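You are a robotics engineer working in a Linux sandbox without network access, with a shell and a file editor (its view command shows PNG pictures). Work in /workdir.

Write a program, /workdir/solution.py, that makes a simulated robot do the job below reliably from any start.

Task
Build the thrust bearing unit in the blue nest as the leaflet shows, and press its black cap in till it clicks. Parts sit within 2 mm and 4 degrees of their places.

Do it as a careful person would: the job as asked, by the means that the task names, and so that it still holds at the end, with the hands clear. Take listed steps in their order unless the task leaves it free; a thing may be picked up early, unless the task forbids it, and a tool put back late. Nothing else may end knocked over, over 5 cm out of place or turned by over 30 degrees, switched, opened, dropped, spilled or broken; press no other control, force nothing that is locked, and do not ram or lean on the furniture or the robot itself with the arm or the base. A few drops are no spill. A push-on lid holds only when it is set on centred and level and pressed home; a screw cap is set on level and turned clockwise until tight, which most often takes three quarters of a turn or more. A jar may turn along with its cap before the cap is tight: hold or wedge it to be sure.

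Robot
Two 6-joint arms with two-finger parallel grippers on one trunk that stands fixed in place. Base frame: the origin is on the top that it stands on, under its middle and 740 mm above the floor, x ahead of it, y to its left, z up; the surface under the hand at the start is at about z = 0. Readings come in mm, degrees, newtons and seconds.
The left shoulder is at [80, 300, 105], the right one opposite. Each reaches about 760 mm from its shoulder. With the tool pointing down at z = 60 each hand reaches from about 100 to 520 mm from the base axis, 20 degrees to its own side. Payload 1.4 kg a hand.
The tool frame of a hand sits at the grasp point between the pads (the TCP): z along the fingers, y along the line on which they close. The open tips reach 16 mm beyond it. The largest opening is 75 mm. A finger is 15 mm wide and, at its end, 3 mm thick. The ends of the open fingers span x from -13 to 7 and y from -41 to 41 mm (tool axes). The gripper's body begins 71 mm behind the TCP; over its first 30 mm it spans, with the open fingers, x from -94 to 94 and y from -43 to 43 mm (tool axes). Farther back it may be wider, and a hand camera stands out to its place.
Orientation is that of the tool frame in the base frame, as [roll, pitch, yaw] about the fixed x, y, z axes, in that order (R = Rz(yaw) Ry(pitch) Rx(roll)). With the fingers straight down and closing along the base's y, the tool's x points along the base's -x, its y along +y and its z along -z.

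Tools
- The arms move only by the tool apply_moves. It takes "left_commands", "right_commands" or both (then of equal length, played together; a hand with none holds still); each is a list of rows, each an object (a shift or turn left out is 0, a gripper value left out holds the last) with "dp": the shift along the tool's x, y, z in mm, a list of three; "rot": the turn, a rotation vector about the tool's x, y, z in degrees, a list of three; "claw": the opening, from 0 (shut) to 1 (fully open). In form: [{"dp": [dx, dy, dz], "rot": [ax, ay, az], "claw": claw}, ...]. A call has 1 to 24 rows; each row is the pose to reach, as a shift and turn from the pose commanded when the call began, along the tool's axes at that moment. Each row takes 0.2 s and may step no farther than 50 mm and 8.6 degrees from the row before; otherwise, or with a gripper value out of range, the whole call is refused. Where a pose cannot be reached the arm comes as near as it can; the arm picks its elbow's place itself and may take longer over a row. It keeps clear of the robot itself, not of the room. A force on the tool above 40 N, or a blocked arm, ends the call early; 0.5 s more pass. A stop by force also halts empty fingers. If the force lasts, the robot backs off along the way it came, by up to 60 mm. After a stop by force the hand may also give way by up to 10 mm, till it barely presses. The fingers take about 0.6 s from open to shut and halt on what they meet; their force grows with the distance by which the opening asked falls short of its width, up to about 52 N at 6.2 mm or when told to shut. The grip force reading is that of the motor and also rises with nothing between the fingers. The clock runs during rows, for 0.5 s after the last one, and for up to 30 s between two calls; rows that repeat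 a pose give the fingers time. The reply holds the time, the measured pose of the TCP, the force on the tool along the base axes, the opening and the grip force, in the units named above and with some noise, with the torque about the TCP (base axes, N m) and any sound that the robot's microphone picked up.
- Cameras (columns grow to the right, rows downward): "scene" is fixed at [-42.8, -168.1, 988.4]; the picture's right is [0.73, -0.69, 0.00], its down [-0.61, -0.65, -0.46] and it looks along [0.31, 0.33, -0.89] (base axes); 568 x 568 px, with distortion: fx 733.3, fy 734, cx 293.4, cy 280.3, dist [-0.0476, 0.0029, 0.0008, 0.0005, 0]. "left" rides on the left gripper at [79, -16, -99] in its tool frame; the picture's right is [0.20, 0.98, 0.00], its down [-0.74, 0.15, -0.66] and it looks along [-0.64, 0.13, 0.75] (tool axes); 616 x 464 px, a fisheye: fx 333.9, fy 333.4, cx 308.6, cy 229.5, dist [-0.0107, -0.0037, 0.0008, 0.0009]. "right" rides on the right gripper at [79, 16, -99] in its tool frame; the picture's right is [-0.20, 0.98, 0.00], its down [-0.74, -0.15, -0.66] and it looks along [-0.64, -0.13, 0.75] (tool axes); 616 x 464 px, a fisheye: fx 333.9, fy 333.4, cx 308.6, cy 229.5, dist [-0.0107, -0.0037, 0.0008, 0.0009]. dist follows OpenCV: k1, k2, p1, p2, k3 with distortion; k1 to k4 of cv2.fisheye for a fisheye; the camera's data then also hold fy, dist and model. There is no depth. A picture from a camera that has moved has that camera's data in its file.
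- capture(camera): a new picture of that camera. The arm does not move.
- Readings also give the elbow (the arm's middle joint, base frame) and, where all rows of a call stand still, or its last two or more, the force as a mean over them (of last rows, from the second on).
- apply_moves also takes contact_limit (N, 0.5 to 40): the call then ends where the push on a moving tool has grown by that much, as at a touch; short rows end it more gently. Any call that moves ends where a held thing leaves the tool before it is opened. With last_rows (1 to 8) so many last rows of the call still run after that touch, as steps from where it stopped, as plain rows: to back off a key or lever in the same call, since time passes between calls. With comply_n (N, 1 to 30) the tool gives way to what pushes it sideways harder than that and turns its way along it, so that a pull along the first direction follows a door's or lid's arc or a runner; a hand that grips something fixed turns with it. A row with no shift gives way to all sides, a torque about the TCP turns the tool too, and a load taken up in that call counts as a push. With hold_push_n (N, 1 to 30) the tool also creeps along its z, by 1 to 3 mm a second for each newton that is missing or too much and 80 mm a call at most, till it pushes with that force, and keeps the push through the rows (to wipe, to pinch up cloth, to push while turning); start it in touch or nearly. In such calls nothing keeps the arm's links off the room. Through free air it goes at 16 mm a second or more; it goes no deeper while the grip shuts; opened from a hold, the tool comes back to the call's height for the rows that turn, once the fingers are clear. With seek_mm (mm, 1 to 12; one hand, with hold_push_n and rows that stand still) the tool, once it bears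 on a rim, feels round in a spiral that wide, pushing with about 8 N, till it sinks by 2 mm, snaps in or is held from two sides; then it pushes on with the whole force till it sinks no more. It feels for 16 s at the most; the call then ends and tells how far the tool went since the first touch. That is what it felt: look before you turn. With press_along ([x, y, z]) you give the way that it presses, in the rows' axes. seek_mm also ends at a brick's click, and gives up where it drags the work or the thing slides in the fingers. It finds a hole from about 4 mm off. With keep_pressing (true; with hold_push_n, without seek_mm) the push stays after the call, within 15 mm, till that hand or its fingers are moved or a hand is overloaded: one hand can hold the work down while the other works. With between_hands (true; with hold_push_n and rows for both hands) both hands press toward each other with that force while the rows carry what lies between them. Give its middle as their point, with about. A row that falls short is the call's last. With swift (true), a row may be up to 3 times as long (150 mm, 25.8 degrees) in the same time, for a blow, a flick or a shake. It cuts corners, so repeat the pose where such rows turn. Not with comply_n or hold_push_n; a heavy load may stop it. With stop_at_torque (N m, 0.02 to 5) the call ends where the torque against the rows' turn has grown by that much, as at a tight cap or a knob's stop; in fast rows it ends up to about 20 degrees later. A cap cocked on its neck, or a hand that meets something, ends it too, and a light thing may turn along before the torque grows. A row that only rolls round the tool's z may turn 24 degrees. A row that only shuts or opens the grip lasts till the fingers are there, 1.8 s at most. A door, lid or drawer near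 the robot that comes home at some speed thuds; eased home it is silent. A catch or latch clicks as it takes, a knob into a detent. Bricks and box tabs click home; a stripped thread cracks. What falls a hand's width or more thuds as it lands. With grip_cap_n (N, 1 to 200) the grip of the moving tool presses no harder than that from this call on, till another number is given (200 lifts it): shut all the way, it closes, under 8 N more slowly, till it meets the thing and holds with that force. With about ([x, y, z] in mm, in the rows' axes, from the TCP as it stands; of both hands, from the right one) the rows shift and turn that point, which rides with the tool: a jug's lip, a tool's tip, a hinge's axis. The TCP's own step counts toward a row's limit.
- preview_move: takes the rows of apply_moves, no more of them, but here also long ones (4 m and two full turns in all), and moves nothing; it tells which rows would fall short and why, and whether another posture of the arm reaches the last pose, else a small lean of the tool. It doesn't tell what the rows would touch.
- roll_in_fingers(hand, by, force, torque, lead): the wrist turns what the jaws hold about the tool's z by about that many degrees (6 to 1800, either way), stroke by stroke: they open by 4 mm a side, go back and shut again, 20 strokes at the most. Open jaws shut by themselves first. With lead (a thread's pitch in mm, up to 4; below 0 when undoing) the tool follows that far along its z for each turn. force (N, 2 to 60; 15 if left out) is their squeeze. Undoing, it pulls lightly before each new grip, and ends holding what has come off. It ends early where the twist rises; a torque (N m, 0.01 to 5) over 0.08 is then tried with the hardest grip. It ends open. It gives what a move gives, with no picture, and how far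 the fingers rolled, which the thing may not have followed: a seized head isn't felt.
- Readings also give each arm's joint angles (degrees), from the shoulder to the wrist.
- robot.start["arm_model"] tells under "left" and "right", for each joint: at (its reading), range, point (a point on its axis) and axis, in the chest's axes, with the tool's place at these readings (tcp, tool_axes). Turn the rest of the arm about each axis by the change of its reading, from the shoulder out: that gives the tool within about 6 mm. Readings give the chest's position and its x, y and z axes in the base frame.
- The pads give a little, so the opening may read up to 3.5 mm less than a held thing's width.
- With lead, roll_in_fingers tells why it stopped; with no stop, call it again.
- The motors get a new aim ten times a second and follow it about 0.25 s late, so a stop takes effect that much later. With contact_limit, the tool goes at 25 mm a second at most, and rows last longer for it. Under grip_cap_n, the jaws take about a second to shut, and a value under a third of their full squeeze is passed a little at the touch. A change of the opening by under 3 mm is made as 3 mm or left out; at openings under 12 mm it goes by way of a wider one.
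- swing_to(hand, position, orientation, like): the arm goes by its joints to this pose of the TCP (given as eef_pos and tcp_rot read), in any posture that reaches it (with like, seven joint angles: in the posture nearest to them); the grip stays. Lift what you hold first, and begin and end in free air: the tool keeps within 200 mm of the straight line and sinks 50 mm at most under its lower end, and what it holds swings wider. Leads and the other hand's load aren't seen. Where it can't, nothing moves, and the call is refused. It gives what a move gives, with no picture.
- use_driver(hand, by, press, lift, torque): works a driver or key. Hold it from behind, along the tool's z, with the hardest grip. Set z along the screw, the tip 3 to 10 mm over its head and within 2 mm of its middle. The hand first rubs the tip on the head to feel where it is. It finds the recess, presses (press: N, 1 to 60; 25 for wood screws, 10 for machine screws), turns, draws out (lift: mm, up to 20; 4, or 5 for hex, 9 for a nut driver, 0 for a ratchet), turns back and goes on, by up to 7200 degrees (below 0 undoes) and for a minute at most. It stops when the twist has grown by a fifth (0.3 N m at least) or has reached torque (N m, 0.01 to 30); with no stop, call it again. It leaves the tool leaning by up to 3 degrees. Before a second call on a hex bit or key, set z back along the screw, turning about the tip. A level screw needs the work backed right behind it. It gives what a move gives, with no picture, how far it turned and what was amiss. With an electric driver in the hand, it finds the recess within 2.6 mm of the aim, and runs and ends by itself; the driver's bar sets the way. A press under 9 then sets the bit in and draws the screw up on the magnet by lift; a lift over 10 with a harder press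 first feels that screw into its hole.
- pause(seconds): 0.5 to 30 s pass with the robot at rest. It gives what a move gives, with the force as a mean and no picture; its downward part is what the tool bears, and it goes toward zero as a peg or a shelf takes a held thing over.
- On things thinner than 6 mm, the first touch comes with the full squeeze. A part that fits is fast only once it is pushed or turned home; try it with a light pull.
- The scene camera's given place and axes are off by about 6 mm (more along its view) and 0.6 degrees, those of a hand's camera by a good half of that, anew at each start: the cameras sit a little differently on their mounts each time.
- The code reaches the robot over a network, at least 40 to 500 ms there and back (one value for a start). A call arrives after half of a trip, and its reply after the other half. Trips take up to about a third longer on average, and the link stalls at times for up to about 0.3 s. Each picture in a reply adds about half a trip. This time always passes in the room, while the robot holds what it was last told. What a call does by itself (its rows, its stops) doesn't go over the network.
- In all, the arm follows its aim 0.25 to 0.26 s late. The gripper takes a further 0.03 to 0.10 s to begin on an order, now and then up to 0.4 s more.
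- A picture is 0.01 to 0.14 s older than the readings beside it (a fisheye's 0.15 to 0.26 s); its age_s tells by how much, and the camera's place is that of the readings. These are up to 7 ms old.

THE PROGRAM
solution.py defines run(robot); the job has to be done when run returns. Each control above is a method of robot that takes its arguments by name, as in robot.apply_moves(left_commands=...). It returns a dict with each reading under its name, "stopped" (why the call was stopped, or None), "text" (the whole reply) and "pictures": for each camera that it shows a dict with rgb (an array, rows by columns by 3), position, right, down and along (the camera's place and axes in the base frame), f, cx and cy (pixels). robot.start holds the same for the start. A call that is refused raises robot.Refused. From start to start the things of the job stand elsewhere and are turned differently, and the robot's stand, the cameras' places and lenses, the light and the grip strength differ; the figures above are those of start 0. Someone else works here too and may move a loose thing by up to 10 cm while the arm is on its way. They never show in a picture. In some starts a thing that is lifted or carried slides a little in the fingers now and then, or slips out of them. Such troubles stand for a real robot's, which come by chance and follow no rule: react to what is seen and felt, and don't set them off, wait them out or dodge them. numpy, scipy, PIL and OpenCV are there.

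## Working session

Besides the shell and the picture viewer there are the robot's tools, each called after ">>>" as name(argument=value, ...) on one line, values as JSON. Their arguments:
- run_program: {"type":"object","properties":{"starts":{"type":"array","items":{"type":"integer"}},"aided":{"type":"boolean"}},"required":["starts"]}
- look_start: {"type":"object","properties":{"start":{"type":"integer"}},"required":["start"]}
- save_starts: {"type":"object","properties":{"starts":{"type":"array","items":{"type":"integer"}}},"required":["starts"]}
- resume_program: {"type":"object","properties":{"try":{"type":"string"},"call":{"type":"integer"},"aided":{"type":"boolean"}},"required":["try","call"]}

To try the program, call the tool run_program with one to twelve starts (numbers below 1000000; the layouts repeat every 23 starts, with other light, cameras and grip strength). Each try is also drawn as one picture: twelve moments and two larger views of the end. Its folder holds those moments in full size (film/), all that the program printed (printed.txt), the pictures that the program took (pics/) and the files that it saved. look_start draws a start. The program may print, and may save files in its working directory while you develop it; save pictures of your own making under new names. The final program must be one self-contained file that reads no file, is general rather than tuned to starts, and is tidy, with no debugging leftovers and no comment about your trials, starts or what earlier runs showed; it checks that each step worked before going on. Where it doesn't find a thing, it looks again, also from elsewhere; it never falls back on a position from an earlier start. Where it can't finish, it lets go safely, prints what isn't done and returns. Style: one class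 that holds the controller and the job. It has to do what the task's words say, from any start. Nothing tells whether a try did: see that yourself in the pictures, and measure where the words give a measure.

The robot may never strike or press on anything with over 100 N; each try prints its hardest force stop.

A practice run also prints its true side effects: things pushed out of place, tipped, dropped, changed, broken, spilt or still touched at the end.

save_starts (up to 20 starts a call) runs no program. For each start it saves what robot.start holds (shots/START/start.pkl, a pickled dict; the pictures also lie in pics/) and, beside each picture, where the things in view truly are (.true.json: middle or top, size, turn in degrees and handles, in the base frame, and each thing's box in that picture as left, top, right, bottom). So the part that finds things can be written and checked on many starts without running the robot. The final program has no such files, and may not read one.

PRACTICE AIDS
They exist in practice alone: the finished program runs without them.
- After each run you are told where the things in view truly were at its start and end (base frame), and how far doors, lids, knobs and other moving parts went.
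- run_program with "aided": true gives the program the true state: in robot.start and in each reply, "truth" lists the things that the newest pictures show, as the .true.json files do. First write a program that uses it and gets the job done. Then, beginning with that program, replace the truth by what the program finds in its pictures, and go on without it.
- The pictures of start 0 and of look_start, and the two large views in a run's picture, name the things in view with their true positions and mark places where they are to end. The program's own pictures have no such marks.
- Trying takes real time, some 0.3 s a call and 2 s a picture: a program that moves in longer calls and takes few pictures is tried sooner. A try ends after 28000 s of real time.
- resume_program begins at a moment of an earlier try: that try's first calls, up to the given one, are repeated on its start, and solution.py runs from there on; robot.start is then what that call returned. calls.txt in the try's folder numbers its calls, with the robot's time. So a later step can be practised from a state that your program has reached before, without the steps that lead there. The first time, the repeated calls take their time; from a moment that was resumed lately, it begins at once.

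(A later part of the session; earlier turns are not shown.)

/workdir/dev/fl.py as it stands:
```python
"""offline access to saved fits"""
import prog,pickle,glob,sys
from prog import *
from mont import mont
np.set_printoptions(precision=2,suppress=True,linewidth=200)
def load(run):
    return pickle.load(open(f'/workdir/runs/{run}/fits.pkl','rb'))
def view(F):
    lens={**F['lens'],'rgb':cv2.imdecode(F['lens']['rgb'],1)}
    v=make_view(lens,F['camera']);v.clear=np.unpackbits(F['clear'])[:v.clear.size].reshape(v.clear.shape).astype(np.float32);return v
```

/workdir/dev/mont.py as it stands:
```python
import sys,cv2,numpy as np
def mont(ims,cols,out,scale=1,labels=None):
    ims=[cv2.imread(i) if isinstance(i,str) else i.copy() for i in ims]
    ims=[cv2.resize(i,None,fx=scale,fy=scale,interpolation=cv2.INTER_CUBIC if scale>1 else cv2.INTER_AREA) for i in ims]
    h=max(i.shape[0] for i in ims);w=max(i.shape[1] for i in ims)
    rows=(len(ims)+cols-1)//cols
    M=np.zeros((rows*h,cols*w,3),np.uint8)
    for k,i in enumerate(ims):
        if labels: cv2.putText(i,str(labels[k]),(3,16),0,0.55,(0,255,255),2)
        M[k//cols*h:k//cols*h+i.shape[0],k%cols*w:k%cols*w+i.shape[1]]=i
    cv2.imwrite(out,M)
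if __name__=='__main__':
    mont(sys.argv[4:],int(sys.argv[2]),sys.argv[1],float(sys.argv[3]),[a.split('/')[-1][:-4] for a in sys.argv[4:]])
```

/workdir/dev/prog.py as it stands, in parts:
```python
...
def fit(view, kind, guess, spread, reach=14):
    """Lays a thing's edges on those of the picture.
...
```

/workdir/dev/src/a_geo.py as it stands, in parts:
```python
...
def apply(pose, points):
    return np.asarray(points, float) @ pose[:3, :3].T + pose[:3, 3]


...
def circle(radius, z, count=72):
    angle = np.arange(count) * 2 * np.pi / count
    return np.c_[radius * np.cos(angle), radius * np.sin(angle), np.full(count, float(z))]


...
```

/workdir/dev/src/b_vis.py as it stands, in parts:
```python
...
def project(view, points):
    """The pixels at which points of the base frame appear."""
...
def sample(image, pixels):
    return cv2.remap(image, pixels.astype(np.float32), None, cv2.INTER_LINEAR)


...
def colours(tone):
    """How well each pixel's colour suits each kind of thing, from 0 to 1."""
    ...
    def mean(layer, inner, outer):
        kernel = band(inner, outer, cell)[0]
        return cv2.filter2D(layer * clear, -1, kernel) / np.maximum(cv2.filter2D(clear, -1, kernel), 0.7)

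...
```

View /workdir/dev/v.png

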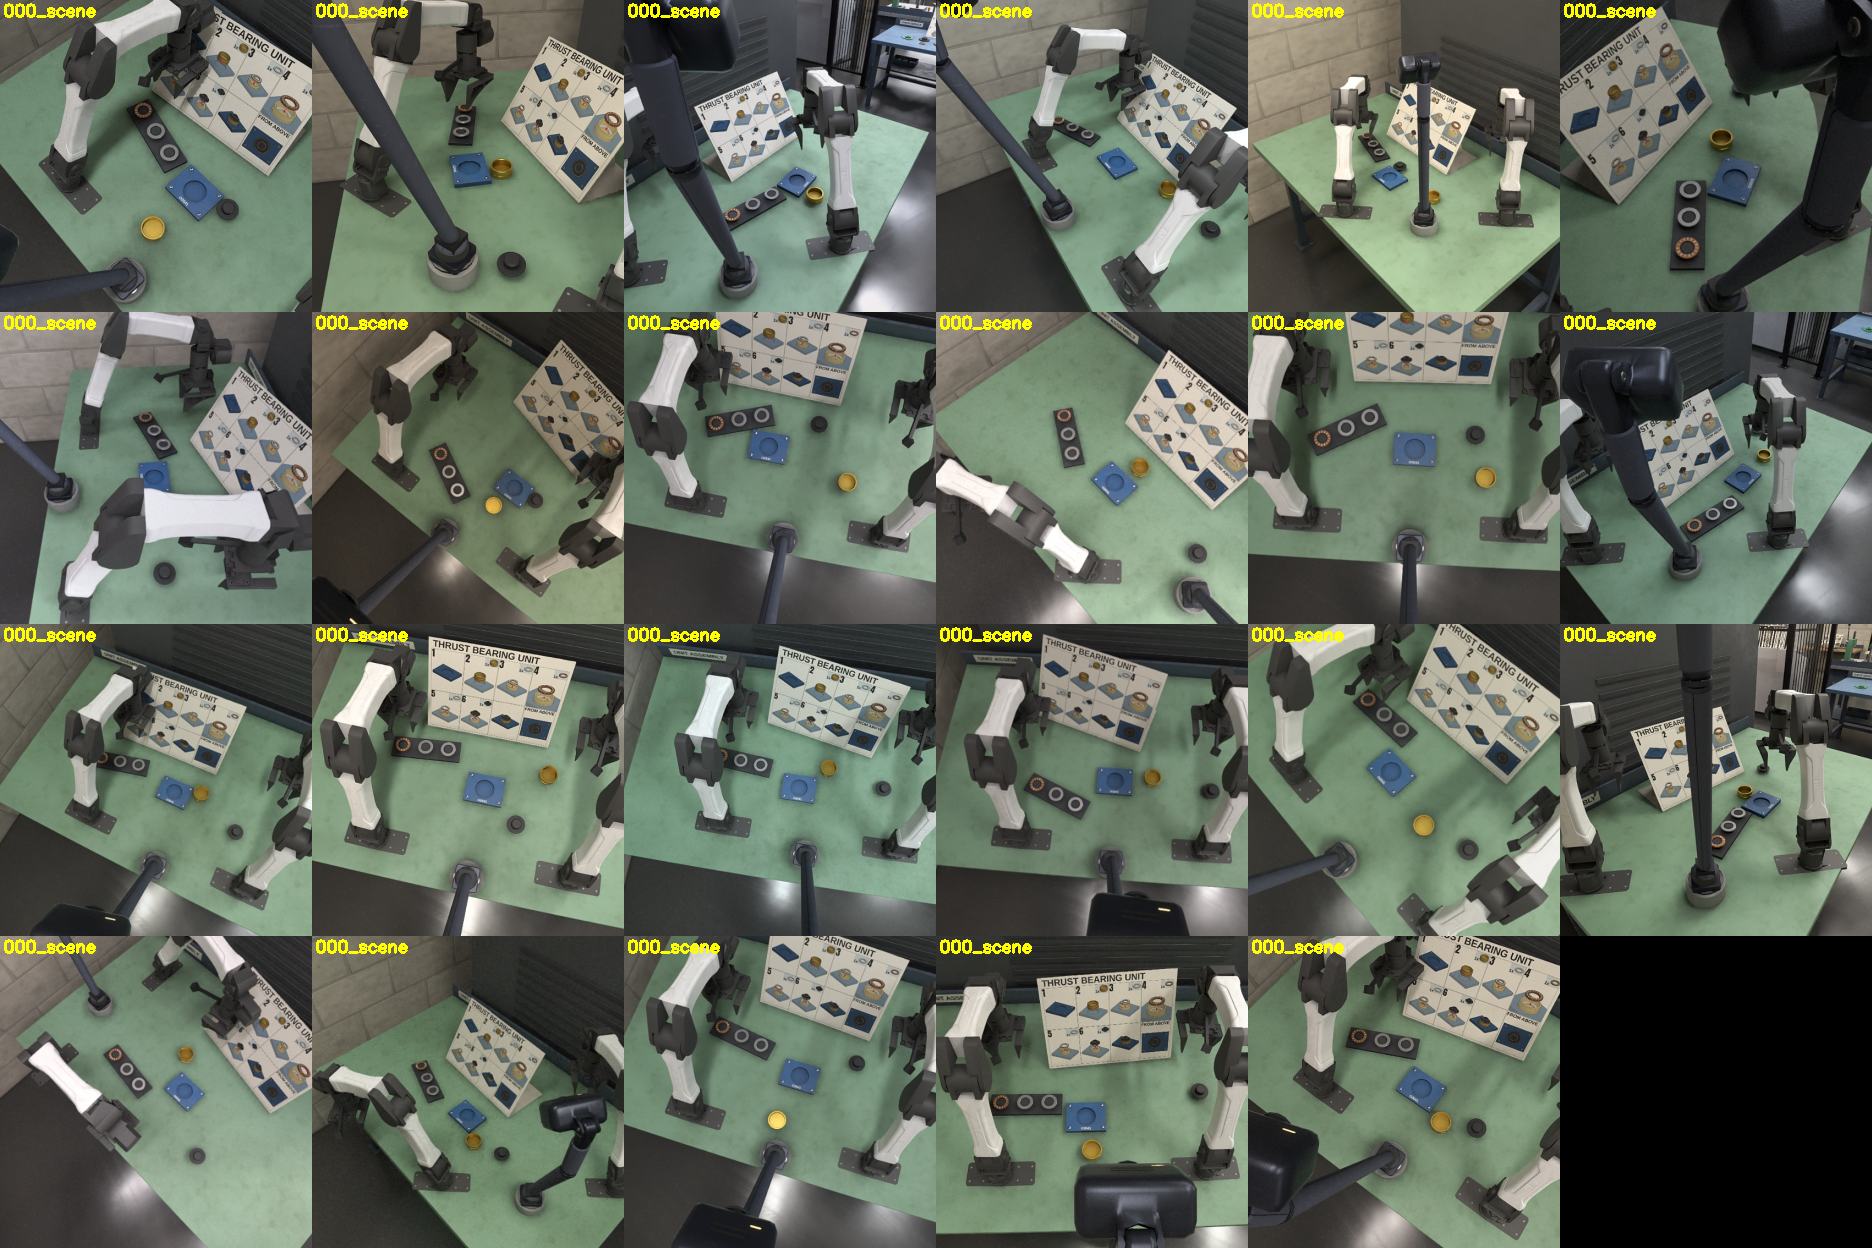

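```bash
cd /workdir/dev; cp -r src src_v1; cat > c2.py <<'E'
from fl import *
import time
R={}
for run in ['014_start10','014_start13','014_start0']:
    for F in load(run):
        k=F['kind']
        if k in('fingers','nest') or F['s']<.35: continue
        if F['spread'][0]!=8 and F['n']%4: continue
        v=view(F)
        z={'cup':8,'washer':4.5,'cage':5,'cap':18.7}[k]
        px=project(v,apply(F['pose'],circle(21,z)))[None];ok=sample(v.clear,px)[0]>.9
        t=sample(v.tone,px)[0][ok]
        t0=time.time();fit(v,k,F['guess'],F['spread'],*F['a']);t0=time.time()-t0
        print(run[4:],F['n'],k,F['spread'][:2],round(F['s'],2),F['pose'][:3,3].round(),np.median(t,0),{c:round(float(x.mean()),2) for c,x in colours(t).items() if x.mean()>.1 and c!='paper'},round(t0,2))
E
python3 c2.py | sort -k3,3 -s | cut -c1-170
```

```text
start10 91 cage (8, 8) 0.77 [291. 270.  22.] [-0.3   0.43  0.19] {'cage': 0.66, 'washer': 0.36, 'cap': 0.13} 0.01
start10 92 cage (8, 8) 0.77 [290. 270.  23.] [-0.3   0.43  0.19] {'cage': 0.66, 'washer': 0.36, 'cap': 0.13} 0.01
start10 96 cage (1, 1) 0.76 [293. 271.  23.] [-0.45  0.39  0.18] {'cage': 0.6, 'washer': 0.4, 'cap': 0.22} 0.01
start10 104 cage (2, 0.3) 0.72 [282.   0.  40.] [-0.54  0.42  0.17] {'cage': 0.64, 'washer': 0.36, 'cap': 0.24} 0.01
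start10 112 cage (0.4, 0.4) 0.61 [277.   3.  18.] [-0.42  0.57  0.17] {'cage': 0.72, 'washer': 0.3, 'cap': 0.11} 0.01
start13 117 cage (8, 8) 0.83 [372. 292.  22.] [-0.19  0.42  0.19] {'cage': 0.66, 'washer': 0.37, 'cap': 0.14} 0.01
start13 118 cage (8, 8) 0.83 [372. 292.  22.] [-0.19  0.42  0.19] {'cage': 0.66, 'washer': 0.37, 'cap': 0.14} 0.01
start13 120 cage (2, 2) 0.73 [371. 295.  22.] [-0.29  0.41  0.18] {'cage': 0.59, 'washer': 0.4, 'cap': 0.18} 0.01
start13 124 cage (2, 0.3) 0.7 [268.  -9.  66.] [-0.38  0.52  0.17] {'cage': 0.63, 'washer': 0.37, 'cap': 0.18} 0.01
start0 63 cage (8, 8) 0.8 [341. 319.  22.] [0.   0.43 0.19] {'cage': 0.67, 'washer': 0.36} 0.01
start0 64 cage (8, 8) 0.79 [341. 319.  22.] [0.   0.43 0.19] {'cage': 0.67, 'washer': 0.36} 0.01
start0 68 cage (1, 1) 0.69 [341. 319.  22.] [-0.25  0.37  0.19] {'cage': 0.6, 'washer': 0.4, 'cap': 0.12} 0.01
start0 76 cage (2, 0.3) 0.66 [281.  42.  42.] [-0.53  0.4   0.17] {'cage': 0.62, 'washer': 0.38, 'cap': 0.26} 0.01
start10 135 cap (8, 8) 0.67 [ 328. -179.   -3.] [-0.92  0.01  0.19] {'washer': 1.0, 'cap': 1.0} 0.02
start10 136 cap (2, 2) 0.7 [ 329. -179.   -2.] [-0.94  0.01  0.19] {'washer': 1.0, 'cap': 1.0} 0.02
start10 140 cap (2, 0.3) 0.74 [ 332. -179.   47.] [-1.17  0.01  0.19] {'washer': 1.0, 'cap': 1.0} 0.02
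start10 144 cap (2, 0.3) 0.62 [277.  -6.  33.] [-1.1   0.01  0.19] {'washer': 1.0, 'cap': 1.0} 0.02
start10 152 cap (0.4, 0.4) 0.66 [278.  -7.  18.] [-0.92  0.01  0.19] {'washer': 1.0, 'cap': 1.0} 0.02
start0 152 cap (8, 8) 0.76 [307. -40.   2.] [-0.8   0.01  0.19] {'washer': 1.0, 'cap': 1.0} 0.02
start0 156 cap (1, 1) 0.79 [306. -39.   1.] [-1.17  0.01  0.19] {'washer': 1.0, 'cap': 1.0} 0.02
start0 164 cap (2, 0.3) 0.72 [283.  53.  35.] [-1.09  0.02  0.19] {'washer': 1.0, 'cap': 1.0} 0.02
start10 20 cup (8, 8) 0.76 [ 202. -212.   -3.] [-0.53  1.01 -0.12] {'cup': 1.0} 0.02
start10 24 cup (2, 2) 0.75 [ 204. -211.   -3.] [-0.93  1.08 -0.14] {'cup': 1.0} 0.02
start10 28 cup (2, 0.3) 0.74 [275.  -8.  46.] [-1.05  1.11 -0.14] {'cup': 1.0} 0.02
start10 32 cup (2, 0.3) 0.72 [282.  -6.  16.] [-1.13  1.11 -0.14] {'cup': 1.0} 0.02
start10 36 cup (2, 0.3) 0.74 [282.  -4.  18.] [-1.12  1.11 -0.14] {'cup': 1.0} 0.02
start10 80 cup (0.3, 0.3) 0.42 [278.   3.   6.] [-0.79  0.83 -0.09] {'cup': 0.87} 0.01
start10 100 cup (0.3, 0.3) 0.69 [278.   3.   6.] [-0.36  0.83 -0.06] {'cup': 0.59, 'washer': 0.37, 'cap': 0.23} 0.01
start10 128 cup (0.3, 0.3) 0.6 [278.   3.   6.] [-0.72  0.79 -0.07] {'cup': 0.85} 0.01
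start13 20 cup (8, 8) 0.82 [ 375. -188.   -1.] [-0.74  1.07 -0.14] {'cup': 1.0} 0.02
start13 24 cup (2, 2) 0.85 [ 374. -191.   -0.] [-0.77  1.05 -0.13] {'cup': 1.0} 0.02
start13 28 cup (8, 8) 0.82 [ 375. -201.   -1.] [-0.69  1.03 -0.13] {'cup': 1.0} 0.02
start13 32 cup (1, 1) 0.78 [ 371. -201.    0.] [-0.84  1.04 -0.18] {'cup': 1.0} 0.02
start13 36 cup (2, 0.3) 0.79 [280.  17.  19.] [-0.99  1.13 -0.15] {'cup': 1.0} 0.02
start13 40 cup (2, 0.3) 0.8 [278.  18.  24.] [-1.04  1.12 -0.15] {'cup': 1.0} 0.02
start13 80 cup (0.3, 0.3) 0.53 [269.  -7.   9.] [-0.77  0.83 -0.08] {'cup': 0.85} 0.01
start13 104 cup (0.3, 0.3) 0.65 [269.  -8.   8.] [-0.24  0.51  0.05] {'cup': 0.51, 'washer': 0.45, 'cap': 0.28} 0.01
start13 132 cup (0.3, 0.3) 0.59 [270.  -7.   8.] [-0.52  0.8  -0.08] {'cup': 0.79, 'cage': 0.1, 'washer': 0.11} 0.01
start0 20 cup (8, 8) 0.71 [130.  42.   1.] [-0.72  0.99 -0.12] {'cup': 1.0} 0.02
start0 24 cup (2, 2) 0.68 [129.  42.   2.] [-0.79  1.   -0.14] {'cup': 1.0} 0.02
start0 28 cup (2, 0.3) 0.67 [280.  45.  46.] [-1.1   1.03 -0.13] {'cup': 1.0} 0.02
start0 32 cup (2, 0.3) 0.65 [280.  43.  19.] [-1.13  1.02 -0.12] {'cup': 1.0} 0.02
start0 36 cup (2, 0.3) 0.68 [281.  43.  19.] [-1.12  1.03 -0.13] {'cup': 1.0} 0.02
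start0 52 cup (0.3, 0.3) 0.61 [280.  44.   8.] [-0.6   0.97 -0.11] {'cup': 1.0} 0.01
start0 60 cup (0.3, 0.3) 0.58 [280.  43.   7.] [-0.11  0.14  0.17] {'cup': 0.21, 'cage': 0.18, 'washer': 0.67, 'cap': 0.12} 0.02
start0 72 cup (0.3, 0.3) 0.62 [279.  43.   8.] [-0.34  0.31  0.13] {'cup': 0.47, 'washer': 0.48, 'cap': 0.44} 0.01
start0 80 cup (0.3, 0.3) 0.53 [279.  43.   7.] [-0.29  0.8   0.15] {'cup': 0.28, 'cage': 0.61, 'washer': 0.14} 0.02
start0 116 cup (0.3, 0.3) 0.59 [280.  44.   7.] [-0.3   0.92  0.08] {'cup': 0.53, 'cage': 0.33, 'washer': 0.19} 0.01
start0 128 cup (0.3, 0.3) 0.61 [279.  45.   7.] [-0.4   0.94 -0.09] {'cup': 0.93} 0.01
start0 136 cup (0.3, 0.3) 0.52 [280.  44.   7.] [-0.13  0.25  0.15] {'cup': 0.36, 'cage': 0.19, 'washer': 0.49} 0.02
start0 160 cup (0.3, 0.3) 0.67 [282.  52.   9.] [-0.33  0.44  0.09] {'cup': 0.49, 'washer': 0.45, 'cap': 0.3} 0.01
start10 59 washer (8, 8) 0.84 [329. 206.  20.] [-0.05  0.05  0.19] {'washer': 1.0} 0.01
start10 60 washer (8, 8) 0.83 [363. 138.  20.] [-0.03  0.02  0.19] {'washer': 1.0} 0.01
start10 61 washer (8, 8) 0.82 [363. 138.  20.] [-0.03  0.02  0.19] {'washer': 1.0} 0.01
start10 62 washer (8, 8) 0.83 [329. 206.  21.] [-0.05  0.05  0.19] {'washer': 1.0} 0.01
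start10 64 washer (2, 2) 0.82 [364. 139.  21.] [-0.09  0.03  0.19] {'washer': 1.0, 'cap': 0.19} 0.01
start10 68 washer (2, 0.3) 0.74 [367. 138.  67.] [-0.37  0.05  0.19] {'washer': 1.0, 'cap': 0.71} 0.01
start10 72 washer (2, 0.3) 0.76 [280.   0.  38.] [-0.22  0.01  0.18] {'washer': 1.0, 'cap': 0.5} 0.01
start10 84 washer (2, 0.3) 0.8 [282.  -1.  42.] [-0.27  0.01  0.18] {'washer': 1.0, 'cap': 0.57} 0.01
start10 113 washer (8, 8) 0.82 [327. 204.  21.] [0.04 0.02 0.2 ] {'washer': 1.0} 0.01
start10 114 washer (8, 8) 0.4 [295. 279.  -1.] [-1.41  0.01  0.19] {'washer': 1.0, 'cap': 1.0} 0.01
start10 116 washer (8, 8) 0.82 [327. 204.  21.] [0.04 0.02 0.2 ] {'washer': 1.0} 0.01
start10 117 washer (8, 8) 0.39 [295. 278.   1.] [-1.4   0.02  0.19] {'washer': 1.0, 'cap': 1.0} 0.01
start10 120 washer (2, 2) 0.76 [329. 206.  21.] [-0.26  0.04  0.19] {'washer': 1.0, 'cap': 0.54} 0.01
start13 61 washer (8, 8) 0.84 [370. 212.  17.] [-0.18  0.07  0.16] {'washer': 1.0, 'cap': 0.34} 0.01
start13 62 washer (8, 8) 0.83 [383. 137.  20.] [0.02 0.02 0.17] {'washer': 1.0} 0.01
start13 64 washer (8, 8) 0.83 [383. 137.  20.] [0.02 0.02 0.17] {'washer': 1.0} 0.01
start13 65 washer (8, 8) 0.84 [370. 212.  17.] [-0.18  0.07  0.16] {'washer': 1.0, 'cap': 0.34} 0.01
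start13 68 washer (2, 2) 0.79 [382. 140.  21.] [-0.09  0.03  0.16] {'washer': 1.0, 'cap': 0.22} 0.01
start13 72 washer (2, 0.3) 0.64 [268.  -9.  65.] [-0.09  0.01  0.18] {'washer': 1.0, 'cap': 0.3} 0.01
start13 81 washer (8, 8) 0.82 [377. 215.  20.] [0.08 0.02 0.19] {'washer': 1.0, 'cap': 0.15} 0.01
start13 82 washer (8, 8) 0.78 [365. 290.  16.] [-0.38  0.42  0.18] {'cage': 0.71, 'washer': 0.34, 'cap': 0.18} 0.01
start13 84 washer (8, 8) 0.82 [377. 215.  20.] [0.08 0.02 0.19] {'washer': 1.0, 'cap': 0.15} 0.01
start13 85 washer (8, 8) 0.78 [365. 290.  17.] [-0.38  0.43  0.18] {'cage': 0.71, 'washer': 0.33, 'cap': 0.18} 0.01
start13 88 washer (2, 2) 0.77 [377. 218.  21.] [-0.05  0.02  0.18] {'washer': 1.0, 'cap': 0.35} 0.01
start13 91 washer (8, 8) 0.8 [377. 216.  20.] [0.08 0.02 0.19] {'washer': 1.0, 'cap': 0.21} 0.01
start13 92 washer (8, 8) 0.78 [366. 291.  16.] [-0.36  0.44  0.18] {'cage': 0.7, 'washer': 0.34, 'cap': 0.2} 0.01
start13 93 washer (8, 8) 0.38 [407. 124. -23.] [-0.5  -0.04  0.19] {'washer': 1.0, 'cap': 1.0} 0.01
start13 94 washer (8, 8) 0.79 [377. 216.  20.] [0.08 0.02 0.19] {'washer': 1.0, 'cap': 0.21} 0.01
start13 95 washer (8, 8) 0.78 [366. 291.  16.] [-0.37  0.44  0.18] {'cage': 0.7, 'washer': 0.34, 'cap': 0.2} 0.01
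start13 100 washer (1, 1) 0.74 [376. 219.  21.] [-0.14  0.04  0.18] {'washer': 1.0, 'cap': 0.4} 0.01
start13 108 washer (2, 0.3) 0.63 [272.  -8.  43.] [-0.28  0.02  0.17] {'washer': 1.0, 'cap': 0.55} 0.01
start13 116 washer (0.4, 0.4) 0.89 [270.  -9.  18.] [-0.14  0.03  0.17] {'cage': 0.23, 'washer': 0.8, 'cap': 0.36} 0.01
start13 139 washer (8, 8) 0.66 [ 179. -108.   38.] [-0.79  0.02  0.18] {'washer': 1.0, 'cap': 1.0} 0.01
start13 140 washer (8, 8) 0.66 [ 179. -108.   38.] [-0.79  0.02  0.18] {'washer': 1.0, 'cap': 1.0} 0.01
start13 144 washer (1, 1) 0.61 [ 175. -108.   32.] [-1.06  0.01  0.18] {'washer': 1.0, 'cap': 1.0} 0.01
start13 146 washer (8, 8) 0.36 [190. -93.   6.] [-0.91  0.02  0.18] {'washer': 1.0, 'cap': 1.0} 0.01
start13 147 washer (8, 8) 0.66 [ 176. -107.   38.] [-0.8   0.02  0.18] {'washer': 1.0, 'cap': 1.0} 0.01
start13 148 washer (2, 2) 0.61 [ 175. -106.   39.] [-0.9   0.01  0.18] {'washer': 1.0, 'cap': 1.0} 0.01
start13 152 washer (8, 8) 0.66 [ 173. -105.   38.] [-0.8   0.02  0.18] {'washer': 1.0, 'cap': 1.0} 0.01
start13 153 washer (8, 8) 0.66 [ 173. -105.   38.] [-0.81  0.02  0.18] {'washer': 1.0, 'cap': 1.0} 0.01
start13 156 washer (2, 2) 0.61 [ 170. -105.   32.] [-1.06  0.01  0.18] {'washer': 1.0, 'cap': 1.0} 0.01
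start0 41 washer (8, 8) 0.88 [323. 243.  20.] [-0.07  0.06  0.17] {'washer': 1.0} 0.01
start0 42 washer (8, 8) 0.83 [305. 169.  19.] [0.04 0.02 0.18] {'washer': 1.0, 'cap': 0.15} 0.01
start0 43 washer (8, 8) 0.88 [323. 243.  20.] [-0.07  0.06  0.17] {'washer': 1.0} 0.01
start0 44 washer (8, 8) 0.83 [305. 169.  19.] [0.04 0.02 0.18] {'washer': 1.0, 'cap': 0.15} 0.01
start0 48 washer (1, 1) 0.71 [303. 170.  21.] [-0.07  0.02  0.18] {'washer': 1.0, 'cap': 0.29} 0.01
start0 56 washer (2, 0.3) 0.61 [281.  42.  42.] [-0.55  0.03  0.18] {'washer': 1.0, 'cap': 0.6} 0.01
start0 83 washer (8, 8) 0.81 [323. 246.  19.] [0.22 0.02 0.19] {'washer': 1.0, 'cap': 0.13} 0.01
start0 84 washer (8, 8) 0.38 [311. 160. -14.] [-0.54 -0.04  0.2 ] {'washer': 1.0, 'cap': 1.0} 0.01
start0 86 washer (8, 8) 0.81 [323. 246.  19.] [0.22 0.02 0.19] {'washer': 1.0, 'cap': 0.13} 0.01
start0 88 washer (8, 8) 0.36 [308. 164.   2.] [-0.53 -0.04  0.2 ] {'washer': 1.0, 'cap': 1.0} 0.01
start0 92 washer (1, 1) 0.76 [322. 245.  21.] [-0.12  0.03  0.19] {'washer': 1.0, 'cap': 0.41} 0.01
start0 95 washer (8, 8) 0.51 [371. 219.  -1.] [-0.1   0.06  0.17] {'washer': 0.93, 'cap': 0.18} 0.01
start0 96 washer (8, 8) 0.43 [326. 250. -15.] [-0.92 -0.01  0.19] {'washer': 1.0, 'cap': 1.0} 0.01
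start0 97 washer (8, 8) 0.54 [302. 161. -14.] [-0.49 -0.03  0.2 ] {'washer': 1.0, 'cap': 1.0} 0.01
start0 98 washer (8, 8) 0.5 [371. 219.  -0.] [-0.1   0.06  0.17] {'washer': 0.89, 'cap': 0.18, 'bench': 0.11} 0.01
start0 99 washer (8, 8) 0.42 [326. 250. -15.] [-0.94 -0.01  0.19] {'washer': 1.0, 'cap': 1.0} 0.01
start0 102 washer (8, 8) 0.73 [399. 163.  -4.] [0.05 0.03 0.18] {'washer': 1.0} 0.01
start0 104 washer (8, 8) 0.73 [399. 163.  -4.] [0.05 0.03 0.18] {'washer': 1.0} 0.01
start0 108 washer (2, 2) 0.82 [398. 163.   0.] [-0.05  0.09  0.17] {'washer': 1.0} 0.01
start0 112 washer (1, 1) 0.76 [399. 163.  -1.] [-0.04  0.09  0.17] {'washer': 1.0} 0.01
start0 120 washer (2, 0.3) 0.78 [281.  46.  43.] [-0.47  0.03  0.18] {'washer': 1.0, 'cap': 0.97} 0.01
start0 132 washer (2, 0.3) 0.75 [280.  44.  41.] [-0.41  0.02  0.18] {'washer': 1.0, 'cap': 0.64} 0.01
```

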